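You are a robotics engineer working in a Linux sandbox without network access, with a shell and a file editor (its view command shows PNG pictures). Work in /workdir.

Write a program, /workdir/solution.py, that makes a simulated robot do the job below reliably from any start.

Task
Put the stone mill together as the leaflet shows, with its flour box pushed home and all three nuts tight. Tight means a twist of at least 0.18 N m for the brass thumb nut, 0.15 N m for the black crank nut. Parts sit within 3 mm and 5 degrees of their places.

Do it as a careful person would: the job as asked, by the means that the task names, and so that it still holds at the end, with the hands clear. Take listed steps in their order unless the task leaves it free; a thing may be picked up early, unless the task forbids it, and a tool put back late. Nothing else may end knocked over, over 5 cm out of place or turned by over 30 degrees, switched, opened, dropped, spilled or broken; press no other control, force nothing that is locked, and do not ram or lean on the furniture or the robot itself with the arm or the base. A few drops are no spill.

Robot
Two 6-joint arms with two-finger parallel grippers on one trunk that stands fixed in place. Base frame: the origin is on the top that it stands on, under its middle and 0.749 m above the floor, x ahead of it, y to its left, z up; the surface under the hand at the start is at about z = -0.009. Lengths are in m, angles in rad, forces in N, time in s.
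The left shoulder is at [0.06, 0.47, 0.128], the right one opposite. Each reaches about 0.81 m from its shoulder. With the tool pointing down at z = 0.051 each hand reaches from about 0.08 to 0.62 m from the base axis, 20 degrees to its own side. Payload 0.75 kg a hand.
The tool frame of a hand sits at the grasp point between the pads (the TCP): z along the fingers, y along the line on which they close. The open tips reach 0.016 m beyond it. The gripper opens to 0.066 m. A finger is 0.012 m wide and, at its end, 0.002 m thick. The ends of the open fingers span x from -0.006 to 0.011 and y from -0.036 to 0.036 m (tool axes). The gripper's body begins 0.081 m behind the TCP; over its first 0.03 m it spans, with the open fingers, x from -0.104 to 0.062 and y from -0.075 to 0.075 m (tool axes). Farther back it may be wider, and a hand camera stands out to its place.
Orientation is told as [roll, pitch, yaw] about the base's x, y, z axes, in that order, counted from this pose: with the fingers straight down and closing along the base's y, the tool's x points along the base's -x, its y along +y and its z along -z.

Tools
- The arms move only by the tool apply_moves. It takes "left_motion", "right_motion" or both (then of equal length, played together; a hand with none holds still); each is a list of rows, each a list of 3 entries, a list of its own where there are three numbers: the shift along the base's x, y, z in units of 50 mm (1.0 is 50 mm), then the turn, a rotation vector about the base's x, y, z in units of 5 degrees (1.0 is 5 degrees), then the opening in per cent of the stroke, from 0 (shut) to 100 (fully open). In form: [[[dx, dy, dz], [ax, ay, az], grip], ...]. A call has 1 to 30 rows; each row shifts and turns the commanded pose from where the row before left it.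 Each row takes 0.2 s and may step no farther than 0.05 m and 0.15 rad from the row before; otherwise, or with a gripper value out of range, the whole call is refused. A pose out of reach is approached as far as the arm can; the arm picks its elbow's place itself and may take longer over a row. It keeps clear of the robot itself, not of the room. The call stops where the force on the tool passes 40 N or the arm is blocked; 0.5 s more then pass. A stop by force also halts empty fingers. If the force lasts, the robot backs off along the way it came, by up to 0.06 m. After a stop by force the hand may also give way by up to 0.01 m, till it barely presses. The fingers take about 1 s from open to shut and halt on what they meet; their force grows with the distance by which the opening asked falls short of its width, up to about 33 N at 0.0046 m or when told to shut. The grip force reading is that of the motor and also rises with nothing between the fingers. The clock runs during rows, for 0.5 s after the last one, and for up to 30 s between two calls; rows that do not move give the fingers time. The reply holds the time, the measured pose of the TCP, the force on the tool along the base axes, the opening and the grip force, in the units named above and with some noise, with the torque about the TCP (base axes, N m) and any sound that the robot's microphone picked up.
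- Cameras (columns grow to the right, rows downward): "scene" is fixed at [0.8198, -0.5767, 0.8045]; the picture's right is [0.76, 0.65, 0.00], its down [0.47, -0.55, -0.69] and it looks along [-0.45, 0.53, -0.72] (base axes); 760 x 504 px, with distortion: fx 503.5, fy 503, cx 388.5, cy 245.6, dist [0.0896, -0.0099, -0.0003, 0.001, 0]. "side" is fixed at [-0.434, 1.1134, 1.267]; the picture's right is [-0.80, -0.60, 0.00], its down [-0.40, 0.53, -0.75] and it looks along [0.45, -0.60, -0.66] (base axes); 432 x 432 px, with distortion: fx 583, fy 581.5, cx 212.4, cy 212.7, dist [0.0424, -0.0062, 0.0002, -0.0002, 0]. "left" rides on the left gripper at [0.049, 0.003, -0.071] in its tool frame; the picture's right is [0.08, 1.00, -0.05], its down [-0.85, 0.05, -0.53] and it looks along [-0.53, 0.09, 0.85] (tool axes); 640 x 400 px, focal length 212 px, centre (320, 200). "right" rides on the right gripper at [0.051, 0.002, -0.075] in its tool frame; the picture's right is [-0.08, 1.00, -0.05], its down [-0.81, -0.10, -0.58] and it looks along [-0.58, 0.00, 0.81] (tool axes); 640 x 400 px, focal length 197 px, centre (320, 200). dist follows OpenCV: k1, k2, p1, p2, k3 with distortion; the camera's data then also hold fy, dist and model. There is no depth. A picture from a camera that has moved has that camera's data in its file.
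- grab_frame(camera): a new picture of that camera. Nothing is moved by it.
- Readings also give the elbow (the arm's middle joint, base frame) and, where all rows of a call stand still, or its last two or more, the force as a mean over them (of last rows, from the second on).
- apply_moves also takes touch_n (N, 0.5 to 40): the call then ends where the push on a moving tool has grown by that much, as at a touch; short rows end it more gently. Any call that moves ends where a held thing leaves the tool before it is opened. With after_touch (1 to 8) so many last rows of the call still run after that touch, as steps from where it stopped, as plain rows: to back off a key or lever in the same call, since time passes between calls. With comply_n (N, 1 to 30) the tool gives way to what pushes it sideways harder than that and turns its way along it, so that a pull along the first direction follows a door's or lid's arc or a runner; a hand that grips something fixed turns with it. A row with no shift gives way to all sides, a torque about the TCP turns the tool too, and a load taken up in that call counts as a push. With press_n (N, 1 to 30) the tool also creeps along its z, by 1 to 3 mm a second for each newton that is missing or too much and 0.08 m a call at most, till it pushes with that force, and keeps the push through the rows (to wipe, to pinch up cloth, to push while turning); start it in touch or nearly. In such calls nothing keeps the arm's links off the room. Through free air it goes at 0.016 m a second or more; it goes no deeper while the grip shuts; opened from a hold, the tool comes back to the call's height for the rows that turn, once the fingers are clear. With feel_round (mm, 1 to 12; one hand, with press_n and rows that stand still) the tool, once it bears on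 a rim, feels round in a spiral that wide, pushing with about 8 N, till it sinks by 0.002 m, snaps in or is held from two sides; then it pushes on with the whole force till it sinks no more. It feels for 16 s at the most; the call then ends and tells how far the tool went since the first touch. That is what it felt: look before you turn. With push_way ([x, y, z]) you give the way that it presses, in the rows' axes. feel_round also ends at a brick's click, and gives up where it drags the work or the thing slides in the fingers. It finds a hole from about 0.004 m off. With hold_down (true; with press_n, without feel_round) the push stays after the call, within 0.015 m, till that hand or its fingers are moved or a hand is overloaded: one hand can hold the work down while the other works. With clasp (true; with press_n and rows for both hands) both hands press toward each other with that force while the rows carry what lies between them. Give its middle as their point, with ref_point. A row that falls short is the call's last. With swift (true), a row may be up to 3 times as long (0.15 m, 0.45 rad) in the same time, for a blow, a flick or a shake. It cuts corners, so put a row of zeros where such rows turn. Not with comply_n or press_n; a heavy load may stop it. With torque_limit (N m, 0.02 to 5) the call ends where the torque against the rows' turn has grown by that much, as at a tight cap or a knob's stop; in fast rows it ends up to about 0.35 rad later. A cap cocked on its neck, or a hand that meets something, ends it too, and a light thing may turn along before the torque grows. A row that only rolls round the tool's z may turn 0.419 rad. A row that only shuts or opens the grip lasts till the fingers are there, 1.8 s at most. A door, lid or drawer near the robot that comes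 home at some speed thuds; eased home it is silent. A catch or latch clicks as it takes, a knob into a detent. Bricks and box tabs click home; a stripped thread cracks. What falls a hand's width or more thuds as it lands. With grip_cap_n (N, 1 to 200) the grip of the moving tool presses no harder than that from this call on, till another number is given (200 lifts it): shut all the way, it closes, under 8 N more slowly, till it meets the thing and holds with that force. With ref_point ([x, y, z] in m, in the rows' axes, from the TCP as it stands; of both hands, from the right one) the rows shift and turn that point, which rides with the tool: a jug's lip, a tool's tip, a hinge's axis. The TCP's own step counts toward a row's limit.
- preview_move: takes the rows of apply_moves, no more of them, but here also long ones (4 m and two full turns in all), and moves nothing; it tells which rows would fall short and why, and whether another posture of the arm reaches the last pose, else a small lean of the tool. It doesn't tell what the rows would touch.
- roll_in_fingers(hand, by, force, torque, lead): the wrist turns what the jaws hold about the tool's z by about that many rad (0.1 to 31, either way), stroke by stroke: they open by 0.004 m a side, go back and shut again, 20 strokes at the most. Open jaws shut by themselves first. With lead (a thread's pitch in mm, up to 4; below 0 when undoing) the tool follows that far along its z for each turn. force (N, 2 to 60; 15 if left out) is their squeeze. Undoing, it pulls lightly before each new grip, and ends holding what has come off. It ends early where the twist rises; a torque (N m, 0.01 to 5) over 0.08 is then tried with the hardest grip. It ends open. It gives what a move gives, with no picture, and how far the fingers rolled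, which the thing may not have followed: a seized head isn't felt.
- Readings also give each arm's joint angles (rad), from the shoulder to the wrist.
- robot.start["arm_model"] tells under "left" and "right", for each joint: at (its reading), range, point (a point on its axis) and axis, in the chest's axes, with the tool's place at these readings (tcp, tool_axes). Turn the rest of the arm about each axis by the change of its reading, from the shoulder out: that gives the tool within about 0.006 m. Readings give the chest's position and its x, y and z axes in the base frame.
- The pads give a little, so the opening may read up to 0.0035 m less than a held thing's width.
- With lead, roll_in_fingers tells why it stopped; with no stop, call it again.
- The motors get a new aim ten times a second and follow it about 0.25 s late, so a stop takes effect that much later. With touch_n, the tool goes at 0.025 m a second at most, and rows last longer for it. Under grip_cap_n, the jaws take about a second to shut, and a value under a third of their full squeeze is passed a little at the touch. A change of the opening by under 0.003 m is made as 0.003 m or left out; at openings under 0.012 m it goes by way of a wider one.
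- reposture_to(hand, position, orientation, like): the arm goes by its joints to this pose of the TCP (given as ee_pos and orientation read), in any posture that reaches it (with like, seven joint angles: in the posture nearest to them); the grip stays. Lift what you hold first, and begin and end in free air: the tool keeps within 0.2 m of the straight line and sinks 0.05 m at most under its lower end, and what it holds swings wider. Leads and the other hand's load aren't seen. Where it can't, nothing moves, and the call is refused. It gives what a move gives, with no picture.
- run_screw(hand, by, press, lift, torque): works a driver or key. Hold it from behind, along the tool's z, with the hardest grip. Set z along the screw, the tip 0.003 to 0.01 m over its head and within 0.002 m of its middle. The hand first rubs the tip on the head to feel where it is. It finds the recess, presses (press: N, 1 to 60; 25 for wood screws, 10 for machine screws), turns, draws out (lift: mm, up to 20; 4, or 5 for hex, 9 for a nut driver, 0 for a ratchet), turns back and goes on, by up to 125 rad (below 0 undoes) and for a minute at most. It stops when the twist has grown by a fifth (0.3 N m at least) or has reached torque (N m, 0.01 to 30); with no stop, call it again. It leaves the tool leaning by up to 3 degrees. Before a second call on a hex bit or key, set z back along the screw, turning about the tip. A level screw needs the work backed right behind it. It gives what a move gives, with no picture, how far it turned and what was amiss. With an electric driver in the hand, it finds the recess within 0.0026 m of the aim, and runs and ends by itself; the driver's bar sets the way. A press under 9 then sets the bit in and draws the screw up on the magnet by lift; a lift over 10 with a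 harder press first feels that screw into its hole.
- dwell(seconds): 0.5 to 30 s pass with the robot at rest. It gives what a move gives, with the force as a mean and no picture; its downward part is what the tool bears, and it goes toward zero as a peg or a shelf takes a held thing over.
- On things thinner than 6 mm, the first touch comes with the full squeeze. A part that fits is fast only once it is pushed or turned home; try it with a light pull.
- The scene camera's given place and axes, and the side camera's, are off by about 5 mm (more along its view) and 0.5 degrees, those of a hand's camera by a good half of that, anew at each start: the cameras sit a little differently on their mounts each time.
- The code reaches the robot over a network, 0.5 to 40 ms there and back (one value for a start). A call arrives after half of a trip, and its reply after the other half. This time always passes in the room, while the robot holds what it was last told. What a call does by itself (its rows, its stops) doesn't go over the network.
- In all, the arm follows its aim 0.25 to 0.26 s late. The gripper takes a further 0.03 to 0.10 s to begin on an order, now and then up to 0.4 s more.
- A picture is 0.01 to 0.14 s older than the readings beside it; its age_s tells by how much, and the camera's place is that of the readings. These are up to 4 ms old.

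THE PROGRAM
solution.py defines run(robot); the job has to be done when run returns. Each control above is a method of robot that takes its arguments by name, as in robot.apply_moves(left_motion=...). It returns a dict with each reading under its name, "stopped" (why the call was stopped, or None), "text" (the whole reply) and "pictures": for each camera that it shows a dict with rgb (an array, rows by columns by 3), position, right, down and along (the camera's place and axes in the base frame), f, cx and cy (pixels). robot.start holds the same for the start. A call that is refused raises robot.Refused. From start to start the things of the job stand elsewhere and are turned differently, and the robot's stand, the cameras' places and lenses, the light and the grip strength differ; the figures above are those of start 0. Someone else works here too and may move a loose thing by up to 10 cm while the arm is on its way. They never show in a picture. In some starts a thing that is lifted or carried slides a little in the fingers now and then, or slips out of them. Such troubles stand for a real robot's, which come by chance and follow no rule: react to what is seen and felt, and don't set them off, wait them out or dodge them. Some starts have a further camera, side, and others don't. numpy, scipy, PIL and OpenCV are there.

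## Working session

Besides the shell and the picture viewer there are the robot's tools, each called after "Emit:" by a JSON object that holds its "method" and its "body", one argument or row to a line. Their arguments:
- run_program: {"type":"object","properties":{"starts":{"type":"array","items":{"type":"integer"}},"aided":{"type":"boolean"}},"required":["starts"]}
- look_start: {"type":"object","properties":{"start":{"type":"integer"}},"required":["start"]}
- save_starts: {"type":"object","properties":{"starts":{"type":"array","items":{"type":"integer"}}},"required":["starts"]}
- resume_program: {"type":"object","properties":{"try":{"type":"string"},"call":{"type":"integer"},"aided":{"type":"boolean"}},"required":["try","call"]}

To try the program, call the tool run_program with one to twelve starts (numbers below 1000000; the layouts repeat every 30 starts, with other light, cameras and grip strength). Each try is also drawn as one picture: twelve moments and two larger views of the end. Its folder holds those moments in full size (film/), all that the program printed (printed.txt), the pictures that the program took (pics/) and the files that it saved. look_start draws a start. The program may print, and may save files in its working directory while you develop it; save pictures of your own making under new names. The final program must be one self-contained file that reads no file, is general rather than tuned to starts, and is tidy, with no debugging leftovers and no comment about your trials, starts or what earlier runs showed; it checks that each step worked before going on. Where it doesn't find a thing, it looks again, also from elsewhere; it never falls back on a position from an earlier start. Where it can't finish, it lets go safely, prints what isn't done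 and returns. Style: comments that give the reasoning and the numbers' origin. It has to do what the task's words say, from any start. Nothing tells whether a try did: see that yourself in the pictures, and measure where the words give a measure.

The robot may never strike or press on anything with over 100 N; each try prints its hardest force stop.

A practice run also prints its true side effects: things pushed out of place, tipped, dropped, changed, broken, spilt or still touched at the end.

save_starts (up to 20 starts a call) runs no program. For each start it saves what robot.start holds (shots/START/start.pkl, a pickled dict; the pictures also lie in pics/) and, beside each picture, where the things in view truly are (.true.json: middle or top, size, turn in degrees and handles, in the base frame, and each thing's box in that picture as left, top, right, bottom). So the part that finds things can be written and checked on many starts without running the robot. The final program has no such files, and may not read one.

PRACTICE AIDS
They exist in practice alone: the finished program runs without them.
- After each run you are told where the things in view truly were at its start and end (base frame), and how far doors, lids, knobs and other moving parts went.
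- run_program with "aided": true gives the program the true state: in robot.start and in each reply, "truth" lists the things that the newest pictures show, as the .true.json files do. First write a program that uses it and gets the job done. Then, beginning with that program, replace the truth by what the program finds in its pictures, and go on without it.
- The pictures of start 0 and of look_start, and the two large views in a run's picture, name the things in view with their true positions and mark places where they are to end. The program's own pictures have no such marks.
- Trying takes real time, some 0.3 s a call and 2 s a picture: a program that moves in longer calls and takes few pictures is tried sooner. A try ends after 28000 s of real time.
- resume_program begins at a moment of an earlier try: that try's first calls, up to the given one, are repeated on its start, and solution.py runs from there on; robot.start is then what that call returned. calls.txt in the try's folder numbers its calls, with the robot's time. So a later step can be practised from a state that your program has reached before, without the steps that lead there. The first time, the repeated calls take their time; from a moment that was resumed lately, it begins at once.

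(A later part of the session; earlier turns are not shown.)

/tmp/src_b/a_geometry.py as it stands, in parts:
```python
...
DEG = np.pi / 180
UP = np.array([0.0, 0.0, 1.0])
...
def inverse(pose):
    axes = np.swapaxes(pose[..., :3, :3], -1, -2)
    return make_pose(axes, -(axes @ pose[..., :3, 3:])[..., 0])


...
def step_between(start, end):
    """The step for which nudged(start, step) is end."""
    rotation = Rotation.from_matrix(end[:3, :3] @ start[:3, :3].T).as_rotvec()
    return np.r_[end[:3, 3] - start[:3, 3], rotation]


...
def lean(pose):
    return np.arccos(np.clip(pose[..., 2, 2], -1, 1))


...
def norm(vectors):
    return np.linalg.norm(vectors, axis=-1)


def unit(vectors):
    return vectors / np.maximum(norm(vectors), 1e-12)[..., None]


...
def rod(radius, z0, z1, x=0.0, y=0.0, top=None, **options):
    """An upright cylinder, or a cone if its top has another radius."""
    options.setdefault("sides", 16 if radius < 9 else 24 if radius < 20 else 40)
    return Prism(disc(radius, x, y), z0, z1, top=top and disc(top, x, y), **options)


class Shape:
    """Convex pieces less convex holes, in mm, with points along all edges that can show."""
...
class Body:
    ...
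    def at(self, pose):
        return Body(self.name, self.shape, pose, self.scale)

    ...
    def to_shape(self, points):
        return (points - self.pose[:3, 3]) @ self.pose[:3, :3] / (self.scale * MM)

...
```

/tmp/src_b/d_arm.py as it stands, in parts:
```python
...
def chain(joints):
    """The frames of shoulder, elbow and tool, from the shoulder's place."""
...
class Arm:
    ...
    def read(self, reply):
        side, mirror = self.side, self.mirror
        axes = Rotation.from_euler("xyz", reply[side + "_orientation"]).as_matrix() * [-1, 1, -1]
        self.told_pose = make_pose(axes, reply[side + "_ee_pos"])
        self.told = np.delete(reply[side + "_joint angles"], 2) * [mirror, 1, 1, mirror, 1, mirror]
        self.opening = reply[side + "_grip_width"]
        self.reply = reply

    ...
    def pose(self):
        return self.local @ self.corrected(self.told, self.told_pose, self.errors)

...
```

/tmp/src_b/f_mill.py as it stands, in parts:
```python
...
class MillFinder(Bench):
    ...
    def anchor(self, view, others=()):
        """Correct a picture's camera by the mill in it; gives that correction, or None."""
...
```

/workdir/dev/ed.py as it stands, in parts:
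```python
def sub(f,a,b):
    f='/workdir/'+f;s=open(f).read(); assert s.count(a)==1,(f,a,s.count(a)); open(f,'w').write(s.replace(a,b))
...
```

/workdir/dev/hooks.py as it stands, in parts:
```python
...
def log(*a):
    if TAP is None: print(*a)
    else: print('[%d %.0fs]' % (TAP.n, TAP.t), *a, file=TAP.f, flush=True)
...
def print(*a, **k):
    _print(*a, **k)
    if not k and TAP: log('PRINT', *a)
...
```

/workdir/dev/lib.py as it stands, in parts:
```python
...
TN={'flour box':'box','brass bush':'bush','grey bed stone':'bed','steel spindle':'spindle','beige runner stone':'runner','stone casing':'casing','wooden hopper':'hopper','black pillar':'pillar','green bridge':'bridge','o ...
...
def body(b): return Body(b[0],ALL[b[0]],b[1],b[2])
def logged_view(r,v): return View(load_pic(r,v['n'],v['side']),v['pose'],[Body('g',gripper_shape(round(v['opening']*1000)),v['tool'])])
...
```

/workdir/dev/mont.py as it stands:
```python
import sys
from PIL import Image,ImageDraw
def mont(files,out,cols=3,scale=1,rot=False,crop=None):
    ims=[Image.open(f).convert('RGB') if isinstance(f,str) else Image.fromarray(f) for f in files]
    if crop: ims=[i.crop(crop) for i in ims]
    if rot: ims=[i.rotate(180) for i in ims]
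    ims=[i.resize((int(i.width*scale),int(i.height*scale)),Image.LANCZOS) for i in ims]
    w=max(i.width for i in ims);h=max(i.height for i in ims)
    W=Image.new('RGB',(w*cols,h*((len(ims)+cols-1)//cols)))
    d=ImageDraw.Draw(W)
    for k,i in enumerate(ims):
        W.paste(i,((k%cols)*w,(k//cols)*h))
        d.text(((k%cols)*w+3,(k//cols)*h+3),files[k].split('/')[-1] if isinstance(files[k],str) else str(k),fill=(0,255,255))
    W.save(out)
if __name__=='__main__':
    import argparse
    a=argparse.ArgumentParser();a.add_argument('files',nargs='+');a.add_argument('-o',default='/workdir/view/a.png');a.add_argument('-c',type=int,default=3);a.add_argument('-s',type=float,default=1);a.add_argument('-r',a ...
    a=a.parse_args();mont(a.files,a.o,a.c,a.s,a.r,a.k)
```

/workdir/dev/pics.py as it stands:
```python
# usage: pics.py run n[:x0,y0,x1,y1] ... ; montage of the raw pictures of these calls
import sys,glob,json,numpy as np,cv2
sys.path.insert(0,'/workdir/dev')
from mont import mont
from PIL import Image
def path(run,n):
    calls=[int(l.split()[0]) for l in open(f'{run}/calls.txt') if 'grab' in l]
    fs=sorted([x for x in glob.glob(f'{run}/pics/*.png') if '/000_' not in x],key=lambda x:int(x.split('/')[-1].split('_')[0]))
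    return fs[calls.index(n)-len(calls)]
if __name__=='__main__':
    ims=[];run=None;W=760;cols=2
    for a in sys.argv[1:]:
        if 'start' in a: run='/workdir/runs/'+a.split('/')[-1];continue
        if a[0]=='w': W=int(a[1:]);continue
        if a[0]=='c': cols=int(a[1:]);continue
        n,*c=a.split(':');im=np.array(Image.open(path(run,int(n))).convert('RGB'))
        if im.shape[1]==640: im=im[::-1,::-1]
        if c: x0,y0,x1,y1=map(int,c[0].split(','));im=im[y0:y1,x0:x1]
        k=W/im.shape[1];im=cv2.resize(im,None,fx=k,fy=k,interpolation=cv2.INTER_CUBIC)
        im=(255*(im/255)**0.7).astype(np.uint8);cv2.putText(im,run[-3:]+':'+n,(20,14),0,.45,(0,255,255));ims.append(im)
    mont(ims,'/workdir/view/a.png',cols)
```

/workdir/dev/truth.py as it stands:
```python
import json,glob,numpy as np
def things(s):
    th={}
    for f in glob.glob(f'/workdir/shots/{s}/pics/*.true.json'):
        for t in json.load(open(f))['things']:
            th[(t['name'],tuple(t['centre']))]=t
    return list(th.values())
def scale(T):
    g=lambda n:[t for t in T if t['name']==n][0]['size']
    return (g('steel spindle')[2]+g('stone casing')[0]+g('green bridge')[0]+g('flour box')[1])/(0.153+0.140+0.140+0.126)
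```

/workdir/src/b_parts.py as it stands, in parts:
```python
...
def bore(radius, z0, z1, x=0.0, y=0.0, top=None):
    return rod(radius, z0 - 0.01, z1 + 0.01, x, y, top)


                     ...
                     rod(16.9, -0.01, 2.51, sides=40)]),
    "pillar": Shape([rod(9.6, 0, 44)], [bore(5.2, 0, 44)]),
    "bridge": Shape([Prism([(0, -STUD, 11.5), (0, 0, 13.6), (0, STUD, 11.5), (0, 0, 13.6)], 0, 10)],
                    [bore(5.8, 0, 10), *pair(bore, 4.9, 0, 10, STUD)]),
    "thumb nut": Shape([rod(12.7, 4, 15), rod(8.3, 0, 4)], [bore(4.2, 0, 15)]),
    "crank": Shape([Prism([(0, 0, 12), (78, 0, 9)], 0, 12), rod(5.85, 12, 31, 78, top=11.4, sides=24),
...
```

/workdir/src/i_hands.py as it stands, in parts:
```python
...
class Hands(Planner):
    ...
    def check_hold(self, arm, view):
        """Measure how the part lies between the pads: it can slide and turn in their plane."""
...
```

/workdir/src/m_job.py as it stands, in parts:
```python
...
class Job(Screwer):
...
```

View /workdir/view/a.png

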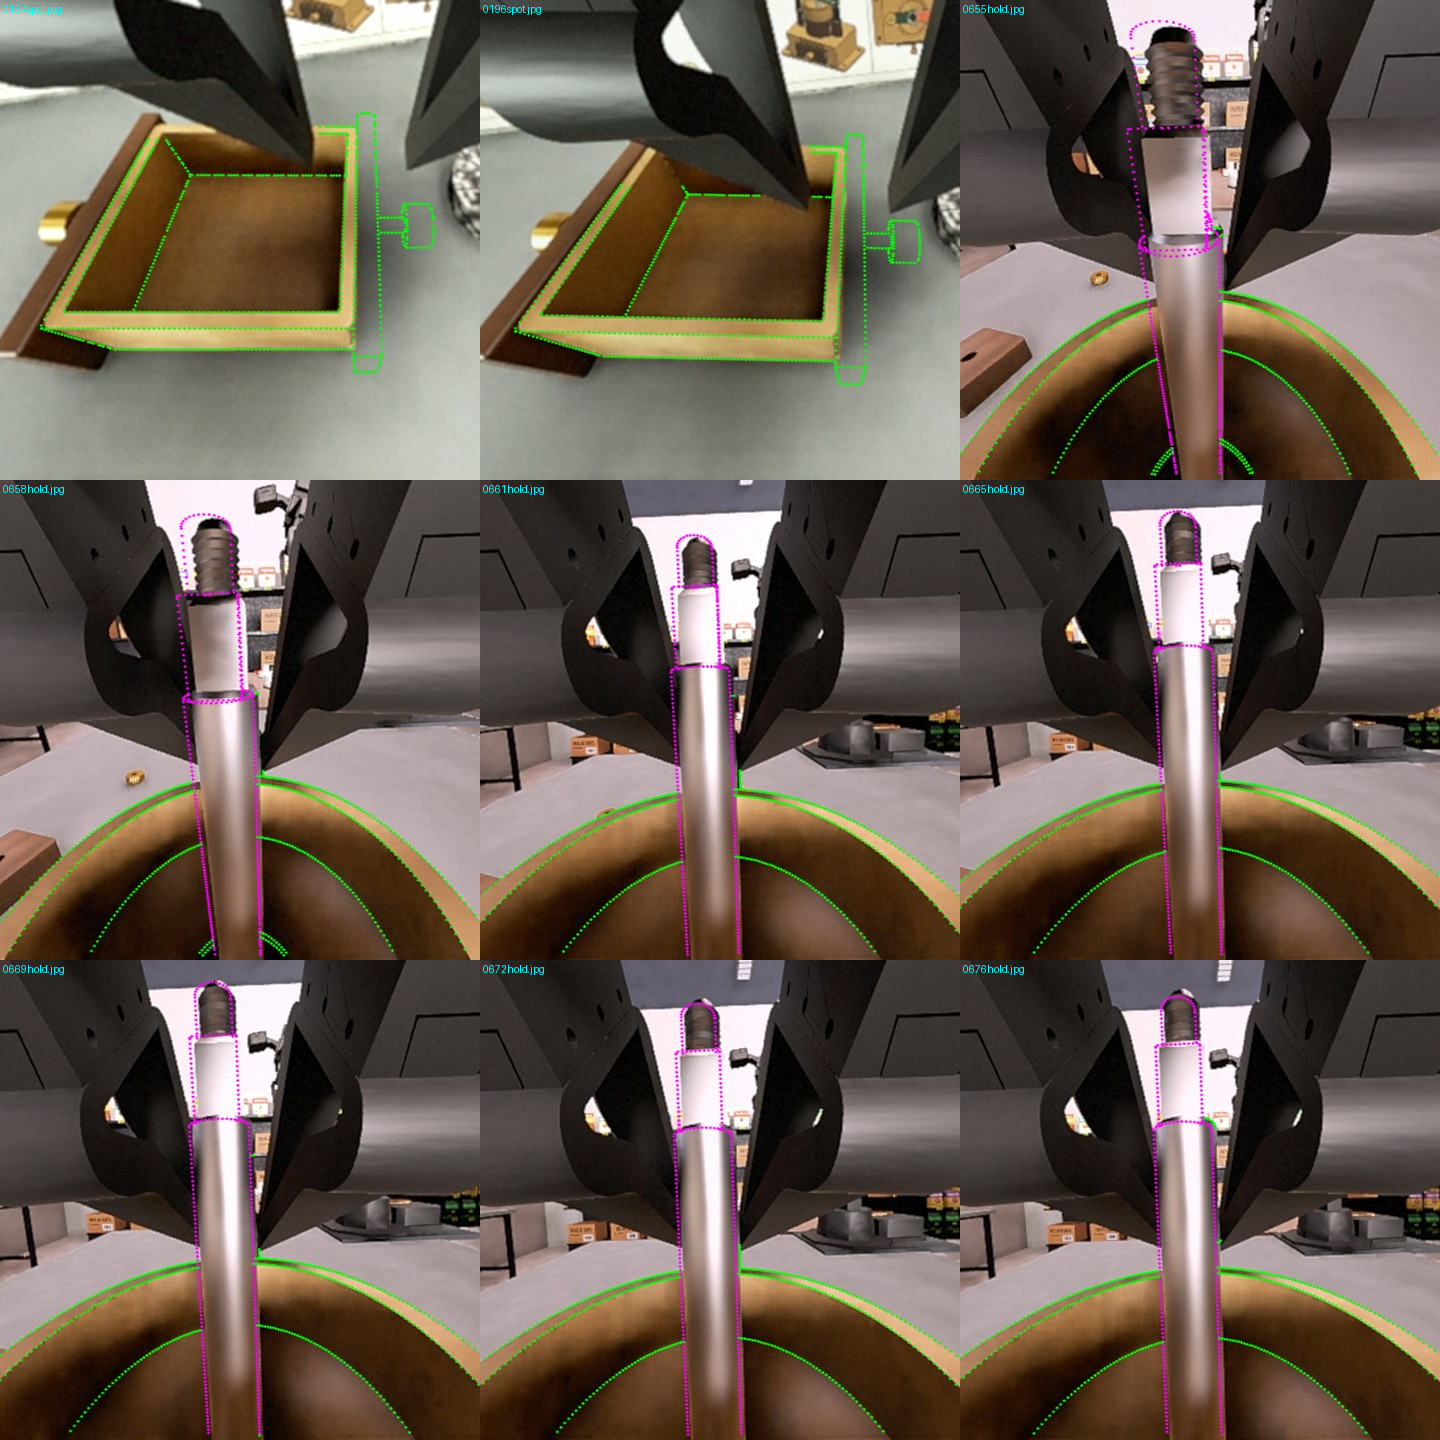

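```bash
cd /workdir && cat > dev/mv.py <<'E'
from lib import *
r='runs/'+sys.argv[1];V,M=pickle.load(open(r+'/log.pkl','rb'))
for m in M:
    if int(sys.argv[2])<=m['n']<=int(sys.argv[3]):
        e=step_between(chain(m['path'][-1])[2],chain(m['q1'])[2]) if len(m['path']) else np.zeros(6)
        print(m['n'],m['side'][0],len(m['path']),m['q1'],'z %.1f'%(chain(m['q1'])[2][2,3]*1000),'err',(e[:3]*1000).round(1),'lead',(m['l1']*1000).round(),'F',np.round(m['F']),m['held'],m['ok'])
E
python dev/mv.py 030_start228 161 186; python dev/mv.py 030_start224 764 778; grep "REACH" runs/030_start224/out.log | grep "^\[7[4-6]"; python dev/mont.py runs/030_start228/ov/01{62spot,77hold,81hold}.jpg $(ls runs/030_start224/ov/07[5-8]* | head -6) -c 3 -s 1
```

```text
161 l 3 [-0.69  0.08  2.22 -0.43  0.63 -2.04] z -93.7 err [-0.2  0.2  0.2] lead [  3.   0.   4. -11.  -9.  11.] F [ 1. -1.  6.] None True
163 l 1 [-0.69  0.1   2.23 -0.44  0.61 -2.02] z -100.5 err [ 0.2 -0.1 -0.4] lead [  2.  -3.   7. -11.  -9.  11.] F [ 3. -1.  6.] None True
164 l 3 [-0.68  0.12  2.25 -0.48  0.56 -1.99] z -110.6 err [2.  0.6 2.5] lead [-2.  6.  3. -7. -2. 13.] F [-1.  4. 13.] None True
165 l 1 [-0.68  0.12  2.25 -0.48  0.56 -1.98] z -111.1 err [2. 1. 2.] lead [-6. 10. -4. -9.  4. 14.] F [-6.  8. 10.] None True
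166 l 1 [-0.68  0.12  2.25 -0.47  0.56 -1.98] z -111.3 err [2.1 1.3 1.8] lead [ -8.  13.  -6. -10.   5.  15.] F [-8. 11. 11.] None True
167 l 1 [-0.68  0.12  2.25 -0.47  0.56 -1.98] z -111.3 err [2.1 1.3 1.8] lead [ -9.  17.  -8. -11.   5.  16.] F [-5. 12. 16.] None True
168 l 1 [-0.68  0.12  2.25 -0.49  0.56 -1.97] z -111.2 err [2.4 0.8 1.9] lead [-13.  21. -10.   5.   5.   7.] F [-11.  16.  20.] None True
169 l 2 [-0.68  0.13  2.25 -0.48  0.55 -1.97] z -113.5 err [2.9 2.4 2.6] lead [-16.  27.  -0.  -4.  -6.  15.] F [-5. 15. 23.] None True
170 l 2 [-0.68  0.13  2.25 -0.48  0.55 -1.98] z -114.0 err [3.4 2.2 2.1] lead [-17.  32.  -2. -11.  -0.  21.] F [-6. 18. 26.] None True
171 l 2 [-0.68  0.13  2.25 -0.49  0.55 -1.98] z -114.1 err [2.8 1.9 2.1] lead [-20.  36.  -9.  -3.   5.  20.] F [-14.  22.  24.] None True
172 l 1 [-0.67  0.13  2.25 -0.49  0.55 -1.98] z -114.1 err [2.8 1.9 2.1] lead [-22.  40. -11.   5.   4.  18.] F [-16.  23.  27.] None True
173 l 1 [-0.67  0.13  2.25 -0.5   0.55 -1.97] z -114.1 err [3.  1.9 2. ] lead [-24.  42. -12.   9.   6.  15.] F [ 4. -2.  1.] None False
174 l 0 [-0.67  0.13  2.25 -0.49  0.55 -1.97] z -114.0 err [0. 0. 0.] lead [-24.  42. -12.   8.   5.  15.] F [ 2. -2.  2.] None True
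176 l 4 [-0.67  0.02  2.2  -0.4   0.7  -2.09] z -69.7 err [-1.8  1.2 -0.8] lead [ -4. -27. -15.  -1.   0.  -5.] F [ -0.  -1. -11.] bridge True
179 l 50 [-1.75 -0.26  2.55  0.4   0.9   1.39] z -81.7 err [-3.2  3.  -7.9] lead [ 1.  1.  2.  0. -5.  5.] F [ 2. -1.  6.] bridge True
182 l 3 [-1.74 -0.16  2.59  0.47  0.77  1.3 ] z -111.3 err [-0.3  1.7 -4.3] lead [  2.  -1.   7.   7.  -7. -11.] F [-3. -0.  7.] bridge True
183 l 2 [-1.74 -0.14  2.59  0.5   0.74  1.27] z -114.8 err [ 0.3 -0.8  1.2] lead [  1.   7.  13.   6. -18.  -6.] F [-4.  2. 22.] bridge True
185 l 0 [-1.75 -0.15  2.6   0.5   0.75  1.27] z -115.1 err [0. 0. 0.] lead [  4.  11.   6.   5. -24.  -8.] F [-1.  4.  2.] bridge False
764 r 1 [ 1.74 -0.2   2.56 -0.1   1.02 -0.26] z -99.7 err [-0.8  1.6  0.2] lead [-2.  6.  3. -1. -3. -6.] F [1. 1. 7.] None True
765 r 1 [ 1.74 -0.2   2.56 -0.1   1.02 -0.26] z -100.8 err [-0.2  0.3 -0.8] lead [-5.  0.  2.  4.  6. -9.] F [-2. -1.  3.] None True
766 r 3 [ 1.74 -0.16  2.57 -0.1   0.97 -0.26] z -111.4 err [-0.3  0.4  1.6] lead [ -2.   6.   8.  -3. -17.  -0.] F [-3.  1. 25.] None True
767 r 2 [ 1.74 -0.16  2.57 -0.1   0.97 -0.26] z -110.7 err [-0.8  0.8  5.3] lead [ -3.  22.  13.  -6. -33.   3.] F [ 0. -1.  0.] None False
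769 r 2 [ 1.74 -0.16  2.57 -0.1   0.97 -0.26] z -111.4 err [-1.   1.9  4.6] lead [ -1.  21.  13.  -8. -25.   3.] F [-2.  0.  4.] None False
771 r 2 [ 1.75 -0.16  2.57 -0.1   0.97 -0.25] z -111.4 err [-1.1  1.9  4.5] lead [ -7.  21.  12.  -2. -24.  -7.] F [-1. -4. 39.] None True
772 r 2 [ 1.75 -0.16  2.57 -0.1   0.97 -0.25] z -111.3 err [-1.   1.9  4.6] lead [ -9.  32.  14.   1. -27. -11.] F [-1. -0.  3.] None False
774 r 2 [ 1.75 -0.16  2.57 -0.1   0.97 -0.25] z -111.3 err [-1.   1.9  4.6] lead [ -9.  32.  14.   3. -27. -11.] F [-1.  0.  3.] None False
776 r 12 [ 1.88 -0.06  2.46 -0.07  1.   -0.14] z -111.5 err [ 23.7 -10.6   6.1] lead [ 69.  77. -60.  34. -16.  49.] F [-6. 10.  2.] None False
778 r 4 [ 1.88 -0.17  2.41 -0.06  1.17 -0.16] z -71.6 err [-0.3  0.2 -0.1] lead [  1. -26. -12.   1.   6.   4.] F [ -1.   1. -10.] None True
[753 1489s] REACH bridge right cost 1.1 tilt 15 w 0 [ 106.   -329.    -10.14] -> [  45.38 -294.    -10.14]
```

View /workdir/view/a.png

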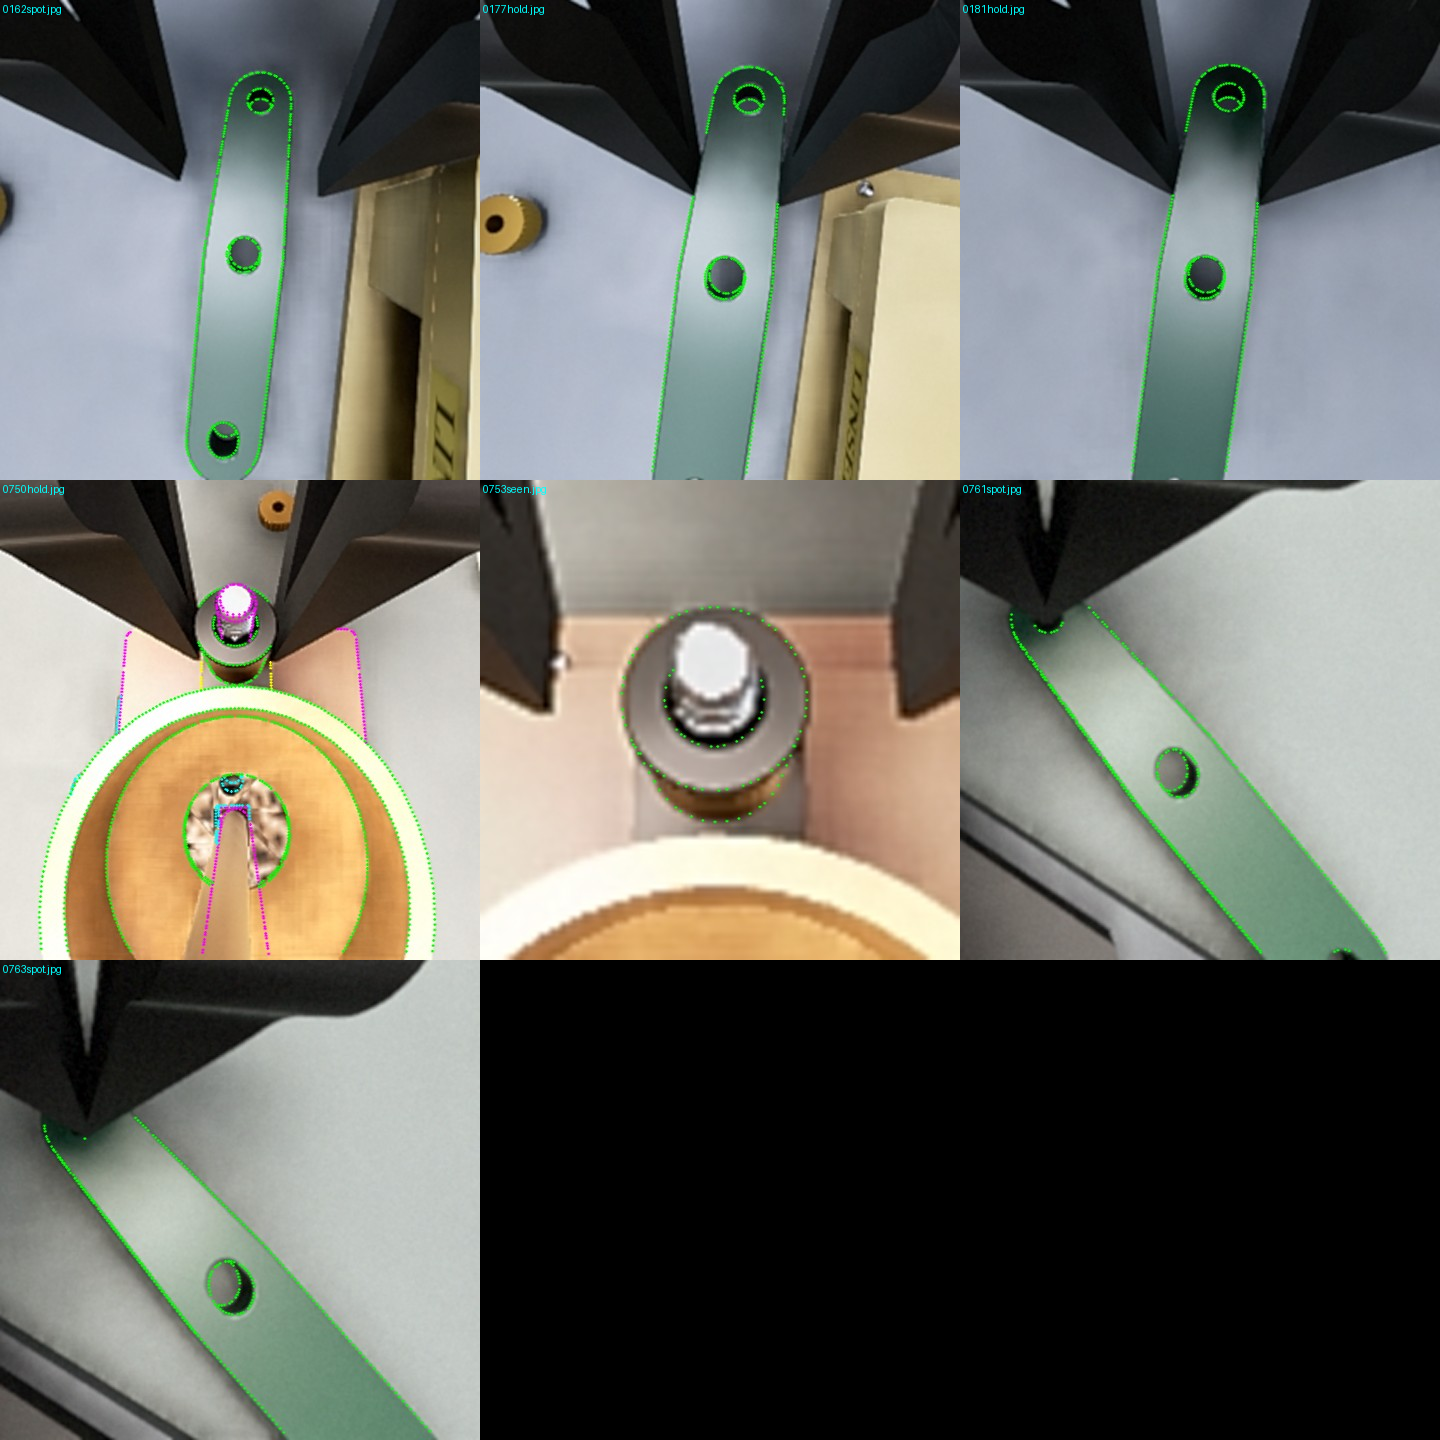

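```bash
cd /workdir && grep -H "slipped" runs/02[3-9]*/out.log | cut -c1-140; for r in 217 221 231; do echo == $r; sed -n '/DROPPING/,$p' runs/030_start$r/out.log | grep -v "settle\|anchor\|    to " | cut -c1-200 | head -60; done
```

```text
runs/023_start122/out.log:[362 695s] PRINT At the box: the box slipped out of the fingers.
runs/023_start122/out.log:[1040 1895s] PRINT At the thumb nut: the thumb nut slipped out of the fingers.
runs/023_start123/out.log:[158 385s] PRINT At the box: the runner slipped out of the fingers.
runs/023_start123/out.log:[859 1510s] PRINT At the thumb nut: the thumb nut slipped out of the fingers.
runs/023_start123/out.log:[1058 1901s] PRINT At the thumb nut: the thumb nut slipped out of the fingers.
runs/023_start128/out.log:[473 910s] PRINT At the box: the box slipped out of the fingers.
runs/023_start128/out.log:[803 1419s] PRINT At the bush: the bush slipped out of the fingers.
runs/023_start132/out.log:[755 1266s] PRINT At the bridge: the bridge slipped out of the fingers.
runs/023_start137/out.log:[722 1374s] PRINT At the thumb nut: the thumb nut slipped out of the fingers.
runs/023_start140/out.log:[326 599s] PRINT At the box: the box slipped out of the fingers.
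runs/023_start144/out.log:[308 598s] PRINT At the box: the box slipped out of the fingers.
runs/029_start180/out.log:[353 727s] PRINT At the bush: the bush slipped out of the fingers.
runs/029_start182/out.log:[202 464s] PRINT At the box: the box slipped out of the fingers.
runs/029_start182/out.log:[234 510s] PRINT At the box: the box slipped out of the fingers.
runs/029_start203/out.log:[322 653s] PRINT At the bush: the bush slipped out of the fingers.
== 217
[414 837s] DROPPING spindle
[418 842s] PRINT At the spindle: the spindle slipped out of the fingers.
[423 849s]   spot spindle None [0. 0. 0. 0. 0. 0.] z 3.7 [([0.447, -0.067, 0.011], -65.0, 105, [-0.011, 0.034])]
[440 871s] IDENT 5 1/1 spindle:329^90
[450 915s] WAYUP spindle [ 761.   -176.     -4.59] [-0.17  0.98  0.  ] [([0.447, -0.067, 0.011], -65.0, 105, [-0.011, 0.034])]
[450 915s] REACH spindle right cost 9.9 tilt -106 w 0 [ 773.07 -244.44   -4.59] -> [ 773.07 -174.44   -4.59]
[455 950s]   spot spindle None [0. 0. 0. 0. 0. 0.] z 4.9 [([0.447, -0.067, 0.011], -65.0, 105, [-0.011, 0.034])]
[455 950s] PRINT At the spindle: the spindle isn't where it was.
[474 978s] IDENT 5 1/1 block:5
[478 989s]   spot spindle None [0. 0. 0. 0. 0. 0.] z 3.7 [([0.447, -0.067, 0.011], -65.0, 105, [-0.011, 0.034])]
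[492 1007s] IDENT 4 1/1 spindle:301^78
[503 1049s] WAYUP spindle [ 747.   -130.      9.48] [-0.49  0.85  0.21] [([0.447, -0.067, 0.011], -65.0, 105, [-0.011, 0.034])]
[503 1049s] PRINT Stopped, since no hand can get at the spindle. Not done: spindle, runner, casing, hopper, pillar, pillar, bridge, thumb nut, thumb nut, crank, crank nut.
[505 1085s] cpu 350.152144856
== 221
[396 788s] DROPPING spindle
[400 794s] PRINT At the spindle: the spindle slipped out of the fingers.
[405 799s]   spot spindle None [0. 0. 0. 0. 0. 0.] z 4.2 [([0.575, 0.102, 0.001], -24.0, 90, [-0.005, 0.006])]
[430 835s] IDENT 7 1/1 spindle:7^90
[443 885s] WAYUP spindle [559.   108.    -0.78] [-0.94  0.34  0.  ] [([0.575, 0.102, 0.001], -24.0, 90, [-0.005, 0.006])]
[443 885s] REACH spindle left cost 6.2 tilt 80 w 10 [631.52  81.61  -0.78] -> [  81.41 -206.83   -0.78]
[449 925s]   spot spindle sup 0.68 n 90 [  6.5 -10.5  -0.6  -0.1  -0.1  -4.4] z 4.8 
[451 927s]   spot spindle sup 0.59 n 149 [ 2.7 -0.5 -1.3 -0.3 -0.6 -0. ] z 3.5 
[451 927s] PRINT At the spindle: the spindle lies otherwise than planned.
[451 927s] REACH spindle left cost 6.1 tilt 80 w 10 [640.7   70.64  -2.64] -> [  81.41 -206.83   -0.78]
[455 944s]   spot spindle sup 0.69 n 224 [ 3.4 -1.9 -2.4 -0.5 -0.7  0. ] z 1.2 
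[457 946s]   spot spindle sup 0.66 n 238 [-0.7  0.7  1.3  0.2  0.1  0. ] z 2.5 
[467 954s]   hold sup 0.61 n 160 [-2.1  0.8 -4.1 -0.3 -1.8 -0.2] w 9.4
[471 965s]   hold sup 0.54 n 160 [-0.1 -2.7 -0.4  0.5 -0.2  1.2] w 9.4
[475 970s] REACH spindle left cost 3.6 tilt 40 w 10 [  81.41 -206.83   -0.78] -> [386.67  77.01  52.57]
[479 978s]   spot spindle sup 0.71 n 218 [ 2.2 -0.1 -1.2 -0.1 -0.3  1.1] z 4.2 
[481 979s]   spot spindle sup 0.58 n 230 [-0.6 -1.6  0.8 -1.  -0.5  0. ] z 5.0 
[492 990s]   hold sup 0.42 n 94 [16.2  0.6  6.  -0.4 12.4 -0.1] w 9.2
[497 1004s]   hold sup 0.50 n 86 [-9.2 -0.1 -0.5  0.1 -5.  -0.2] w 9.2
[499 1005s]   hold sup 0.55 n 92 [ 1.   0.2  0.3  0.1  0.5 -0.1] w 9.2
[504 1014s]   hold sup 0.56 n 89 [ 0.2  0.7 -0.4 -0.2 -0.  -0.2] w 9.2
[504 1014s]  EASE spindle True 4 [  0.1   0.2  55.9  -0.    0.1 -90.2] [([4.8, -21.5, 66.5], -91, 21)]
[507 1017s]  SEEN spindle 1 0.44 [  0.1  -0.1  55.7  -0.4  -0.1 -90.3] [([-1.9, 10.7, 82.9], 103, 90)]
[517 1046s]  SEEN spindle 2 0.29 [  0.6   0.2  56.   -0.1   0.7 -91.1] [([-1.9, 10.7, 82.9], 103, 90)]
[517 1046s] PRINT At the spindle: the spindle isn't where it was.
[542 1081s] IDENT 7 1/1 block:8
[550 1096s]  SEEN spindle 2 0.23 [  1.3   0.7  56.    0.2   1.  -84.5] [([-1.9, 10.7, 82.9], 103, 90)]
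[554 1104s]   spot spindle None [0. 0. 0. 0. 0. 0.] z 4.2 [([0.384, 0.088, 0.086], 107.0, 90, [0.08, 0.092])]
[574 1138s] IDENT 6 1/1 spindle:412^78
[586 1180s] WAYUP spindle [ 260.  -540.    12.7] [ 0.96 -0.17 -0.21] [([0.384, 0.088, 0.086], 107.0, 90, [0.08, 0.092])]
[586 1180s] REACH spindle right cost 4.8 tilt -100 w 10 [ 185.66 -526.89   28.75] -> [  81.41 -206.83   -0.78]
[590 1218s]   spot spindle None [0. 0. 0. 0. 0. 0.] z 34.9 [([0.384, 0.088, 0.086], 107.0, 90, [0.08, 0.092])]
[590 1218s] PRINT At the spindle: the spindle isn't where it was.
[617 1255s] IDENT 7 1/1 block:7
[621 1264s]   spot spindle None [0. 0. 0. 0. 0. 0.] z 4.2 [([0.384, 0.088, 0.086], 107.0, 90, [0.08, 0.092])]
[637 1287s] IDENT 4 1/1 spindle:499^90
[647 1324s] WAYUP spindle [ 168.  -618.    12.7] [ 0.92  0.33 -0.21] [([0.384, 0.088, 0.086], 107.0, 90, [0.08, 0.092])]
[647 1324s] REACH spindle right cost 4.7 tilt 50 w 10 [  97.07 -643.82   28.75] -> [386.67  77.01  52.57]
[651 1351s]   spot spindle None [0. 0. 0. 0. 0. 0.] z 34.9 [([0.384, 0.088, 0.086], 107.0, 90, [0.08, 0.092])]
[651 1351s] PRINT At the spindle: the spindle isn't where it was.
[679 1392s] IDENT 7 1/1 block:6
[683 1401s]   spot spindle None [0. 0. 0. 0. 0. 0.] z 4.2 [([0.384, 0.088, 0.086], 107.0, 90, [0.08, 0.092])]
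[699 1423s] IDENT 4 1/1 spindle:497^90
[709 1459s] WAYUP spindle [ 186.   -638.     -0.78] [1. 0. 0.] [([0.384, 0.088, 0.086], 107.0, 90, [0.08, 0.092])]
[709 1459s] REACH spindle right cost 4.1 tilt -50 w 10 [ 108.83 -638.     -0.78] -> [386.67  77.01  52.57]
[713 1491s]   spot spindle None [0. 0. 0. 0. 0. 0.] z 5.4 [([0.384, 0.088, 0.086], 107.0, 90, [0.08, 0.092])]
[713 1491s] PRINT At the spindle: the spindle isn't where it was.
[740 1530s] IDENT 7 1/1 block:7
[744 1539s]   spot spindle None [0. 0. 0. 0. 0. 0.] z 4.2 [([0.384, 0.088, 0.086], 107.0, 90, [0.08, 0.092])]
[760 1562s] IDENT 4 1/1 spindle:460^90
[766 1593s]    REFUSED reposture_to it found no way there; nothing moved
[767 1594s]    REACH e arm can: row 2 (row 2: the arm would meet the robot's body; short by 0.01 m and 0.0 rad)
[775 1604s] WAYUP spindle [   4.   -572.     -0.78] [1. 0. 0.] [([0.384, 0.088, 0.086], 107.0, 90, [0.08, 0.092])]
[775 1604s] PRINT Stopped, since no hand can get at the spindle. Not done: spindle, runner, casing, hopper, pillar, pillar, bridge, thumb nut, thumb nut, crank, crank nut.
[777 1640s] cpu 554.707143689
== 231
[305 680s] DROPPING bush
[309 686s] PRINT At the bush: the bush slipped out of the fingers.
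[330 714s] IDENT 6 0/1
[386 822s] IDENT 23 0/1
[433 937s] IDENT 37 0/1
[588 1179s] IDENT 51 0/1
[588 1179s] PRINT Stopped, since this is nowhere to be seen: bush. Not done: bush, bed, spindle, runner, casing, hopper, pillar, pillar, bridge, thumb nut, thumb nut, crank, crank nut.
[588 1179s] cpu 437.393913563
```

```bash
cd /workdir && cat dev/det4.py; grep -c . /dev/null; python - <<'E'
import pickle
V,_=pickle.load(open('runs/030_start231/log.pkl','rb'));print([v['n'] for v in V if 290<v['n']<345]);print(V[-1]['mill'][0][1][:3,3])
V,_=pickle.load(open('runs/030_start217/log.pkl','rb'));print([v['n'] for v in V if 410<v['n']<445])
E
grep "REACH bush" runs/030_start231/out.log
```

```text
# replay identify() on a logged run: det4.py run n0 n1 [names]
exec(open('/workdir/dev/lib.py').read())
def replay(r,n0,n1,state=0):
    V,M=pickle.load(open(r+'/log.pkl','rb'))
    J=Job.__new__(Job);J.__dict__.update(Up(open(sorted(glob.glob(r+'/state_*.pkl'),key=lambda f:int(f.split('_')[-1][:-4]))[state],'rb')).load())
    R=Rec.__new__(Rec);R.r=r;R.J=J;V=[v for v in V if n0<=v['n']<=n1]
    J.loose=[body(b) for b in V[-1]['loose']];J.mill=[body(b) for b in V[-1]['mill'] if b[0]!='x'];out=[]
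    for v in V:
        a=J.arms[v['side']=='right'];w=R.view(v,a.corrected(v['told'],v['told_pose'],a.errors)@a.mount if v['n']<110 else None)
        if v['n']<110 and J.anchor(w) is None: continue
        out.append(w)
    return J,out
if __name__=='__main__':
    r='runs/'+sys.argv[1];J,views=replay(r,int(sys.argv[2]),int(sys.argv[3]));T=true_bodies(truth.things(int(r.split('start')[1])%30),J.scale)
    L=J.carve(views);g=table_grid(CELL,J.table)
    for t in T:
        if t.name in('spindle','leaflet'):continue
        m=laid_down(t.name,J.scale);pl=likely_places(L[MATERIALS.get(t.name,0)],m)
        rank=[k for k,i in enumerate(pl) if norm(g[i][:2]-t.middle[:2])<.018]
        print(t.name,'rank',rank[:1],'of',len(pl),'score %.2f'%J.match(m.at(shift(*t.middle[:2],J.table)@m.pose),views,.015))
    mont([np.uint8(255*np.sqrt(np.dstack([L[0,k],L[1,k],L[3,k]])))[90:380,100:500][::-1,::-1].repeat(2,0).repeat(2,1) for k in (0,)],'view/a.png',1)
0
[297, 299, 305, 313, 316, 319, 322, 325, 328, 333, 336, 339, 342]
[ 0.37093662  0.01710633 -0.00615045]
[414, 423, 426, 429, 432, 435, 438, 443]
[290 650s] REACH bush left cost 4.5 tilt 0 w 20 [430.   142.    -6.15] -> [370.94  17.11  48.24]
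```

```bash
cd /workdir && python dev/pics.py 030_start231 313 316 322 030_start217 423 426 429 w640 c2
```

```text
(no output)
```

View /workdir/view/a.png

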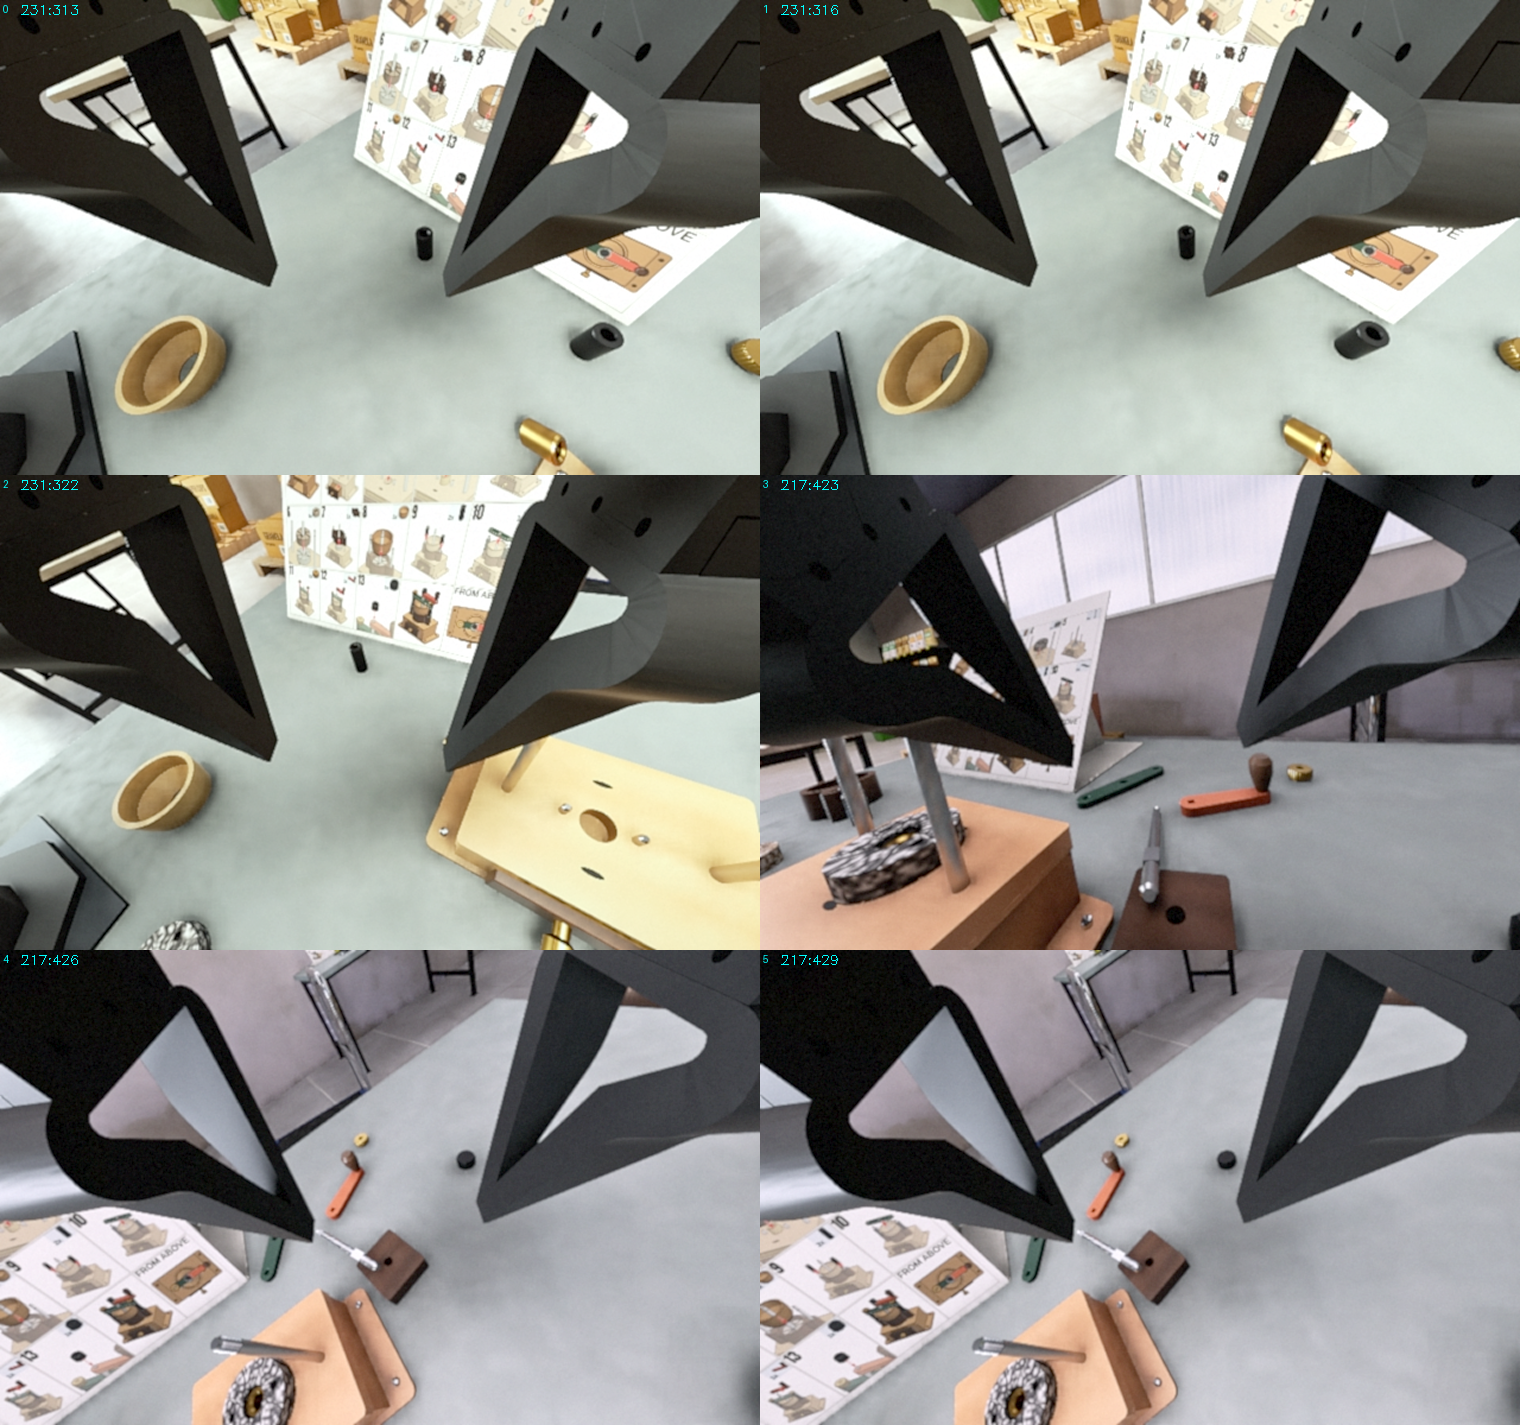

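```bash
cd /workdir && rm -rf /tmp/src_c && cp -r src /tmp/src_c && cat dev/ed.py && python - <<'E'
import sys;sys.path.insert(0,'dev')
from ed import *
import inspect
sub('src/b_parts.py','Shape([rod(12.7, 4, 15), rod(8.3, 0, 4)], [bore(4.2, 0, 15)])','Shape([rod(13, 3.7, 15.1), rod(8.3, 0, 3.7)], [bore(4.1, 0, 15.1)])')
sub('src/b_parts.py','rod(9.6, 0, 44)','rod(9.7, 0, 44)')
E
cat > dev/nutreplay.py <<'E'
# replay the holds of each nut from the grip on, with the present model
from lib import *
import re
name=sys.argv[1];out=[]
class A: pass
for r in sorted(glob.glob('runs/029_*')+glob.glob('runs/03*')):
    V,_=pickle.load(open(r+'/log.pkl','rb'));J=Job.__new__(Job);a=A();a.held=None;row=[]
    ease=[int(m) for m in re.findall(r'\[(\d+) .*EASE '+name,open(r+'/out.log').read())]
    for v in V:
        h=v['held'][v['side']]
        if not h or h[0]!=name: a.held=None;continue
        if a.held is None: a.held=body(h);row=[]
        a.mount=v['mount'];J.mill=[body(b) for b in v['mill']];J.loose=[];J.fixtures=[];W=logged_view(r,v)
        near=norm(v['tool'][:2,3]-J.mill[0].pose[:2,3])<.08
        if near: J.anchor(W,[a.held.at(v['tool']@a.held.pose)])
        f=J.check_hold(a,W);P=W.pose@inverse(a.mount)@a.held.pose
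        T=[t for t in v['truth'] if TN.get(t['name'])==name];t=min(T,key=lambda t:norm(t['centre']-P[:3,3])) if T else dict(tilt=-1)
        row.append('%.2f %.0f/%d'%(f.support,lean(P)/DEG,t['tilt']))
        if v['n'] in ease:
            B=J.mill[0];est=B.to_shape(P[:3,3]);e=est-([0,56*np.sign(est[1]),170] if name=='thumb nut' else [0,56*np.sign(est[1]),109.8] if name=='pillar' else [0,0,203.5]);s=unit(B.to_shape(W.eye)-est-[0,0,10]);hh=unit(s*[1,1,0])
            out.append([e@hh,e@np.cross(UP,hh),e[2],e@s]);print(r[-3:],v['n'],np.round(out[-1],1),' | '.join(row));row=[]
print(np.median(out,0),np.std(out,0))
E
python dev/nutreplay.py "thumb nut" > /tmp/a.txt & python dev/nutreplay.py pillar | tail -1; wait; cat /tmp/a.txt
```

```text
def sub(f,a,b):
    f='/workdir/'+f;s=open(f).read(); assert s.count(a)==1,(f,a,s.count(a)); open(f,'w').write(s.replace(a,b))
def between(f,a,b,new):
    f='/workdir/'+f;s=open(f).read(); assert s.count(a)==1,(f,a,s.count(a)); i=s.index(a); j=s.index(b,i+1) if b else len(s); open(f,'w').write(s[:i]+new+s[j:])
[-0.01  0.07 -0.2  -0.38] [5.1  0.73 4.54 4.41]
181 639 [ 0.1  0.1 -0.7 -0.5] 0.83 2/0 | 0.76 1/1 | 0.75 0/2 | 0.86 2/0
181 730 [ 0.1 -1.3 -0.9 -0.2] 0.57 0/1 | 0.73 0/1 | 0.68 1/1 | 0.67 0/0
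182 716 [0.  0.4 0.6 0.5] 0.88 2/0 | 0.83 0/2 | 0.79 0/2 | 0.79 2/0
182 826 [-0.  -0.4  0.1  0. ] 0.83 2/0 | 0.86 1/1 | 0.87 0/2 | 0.83 2/0
183 712 [ 0.9 -0.6  0.4  0.7] 0.74 1/0 | 0.65 0/1 | 0.71 1/1 | 0.70 1/0
183 833 [-0.2 -0.3  0.8  0.4] 0.88 1/0 | 0.85 1/3 | 0.89 0/2 | 0.90 2/0
185 650 [ 2.  -0.8  1.6  2.5] 0.79 2/1 | 0.75 2/0 | 0.73 1/1 | 0.77 2/0
185 834 [-3.7  0.4 -0.7 -3.8] 0.69 0/0 | 0.71 4/1 | 0.70 2/0 | 0.75 3/0
188 666 [-0.1 -0.9 -1.  -1. ] 0.78 1/0 | 0.68 1/1 | 0.69 1/2 | 0.64 0/0
188 779 [ 0.3  0.3 -0.2  0.1] 0.78 3/0 | 0.72 1/2 | 0.70 0/3 | 0.75 2/0
190 713 [-1.  -0.1  0.4 -0.6] 0.84 2/0 | 0.89 0/2 | 0.90 0/2 | 0.86 4/7
190 937 [0.3 1.  0.2 0.4] 0.90 2/0 | 0.76 1/2 | 0.84 0/3 | 0.89 2/0
193 647 [-0.7  0.6  0.  -0. ] 0.83 3/0 | 0.88 2/2 | 0.82 0/4 | 0.82 2/0
193 767 [-0.6 -0.2 -0.5 -0.6] 0.84 0/0 | 0.78 1/1 | 0.82 2/2 | 0.79 1/0
197 630 [ 0.5 -0.4  0.5  0.7] 0.81 3/0 | 0.66 0/3 | 0.72 1/3 | 0.74 2/0
197 730 [-0.   0.1 -1.3 -1.3] 0.85 1/0 | 0.79 0/1 | 0.78 0/1 | 0.84 1/0
199 724 [-0.4 -0.3 -1.2 -1. ] 0.91 1/0 | 0.86 1/1 | 0.86 0/2 | 0.82 1/0
199 879 [-1.6 -1.9  1.9 -0. ] 0.87 2/0 | 0.81 0/2 | 0.82 0/2 | 0.84 1/3
219 727 [ 1.   0.7 -0.5  0.3] 0.88 2/1 | 0.87 1/2 | 0.84 0/2 | 0.89 2/0
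219 733 [0.3 0.9 0.2 0.3] 0.90 3/0 | 0.85 4/7
219 738 [-1.6 -0.9  1.6  0.2] 0.86 4/7 | 0.86 0/3
219 808 [ 1.3 -0.5  0.   1.2] 0.71 0/0 | 0.74 3/1 | 0.67 1/1 | 0.70 1/0
219 995 [-0.  -0.  -2.9 -2.9] 0.68 89/90 | 0.89 4/2 | 0.84 1/2 | 0.89 1/0
222 955 [ 1.4 -0.  -0.2  0.8] 0.90 1/0 | 0.84 1/1 | 0.79 0/1 | 0.83 2/0
222 1060 [ 1.1  0.2 -0.5  0.6] 0.89 2/0 | 0.88 0/1 | 0.86 0/2 | 0.83 1/0
222 1067 [-2.5 -1.3  1.8 -1. ] 0.84 2/0 | 0.87 1/2
222 1074 [-3.7 -0.4  1.3 -2.4] 0.87 1/1 | 0.83 2/1
224 964 [-2.4  0.1  2.3 -0.5] 0.90 1/0 | 0.80 1/1 | 0.82 0/2 | 0.79 4/6
224 1066 [ 0.9 -0.7  3.3  3.4] 0.83 1/1 | 0.77 2/1 | 0.76 1/0 | 0.76 18/19 | 0.77 23/22 | 0.87 24/22 | 0.84 24/22 | 0.84 23/21 | 0.85 22/20 | 0.80 2/0
226 860 [-0.9  1.8  2.1  0.3] 0.82 2/0 | 0.86 1/2 | 0.84 1/1 | 0.79 2/0
226 870 [ 1.4 -1.4  0.9  1.6] 0.76 2/0 | 0.81 2/0
226 1062 [-0.2  0.7 -1.9 -1.9] 0.71 90/90 | 0.88 3/1 | 0.81 1/2 | 0.83 0/0
226 1073 [-0.4  0.5 -2.  -2. ] 0.81 0/0 | 0.83 1/0
226 1081 [-0.4  0.6 -2.  -2.1] 0.81 1/0 | 0.84 0/0
[-0.04 -0.04  0.06 -0.01] [1.32 0.77 1.37 1.43]
```

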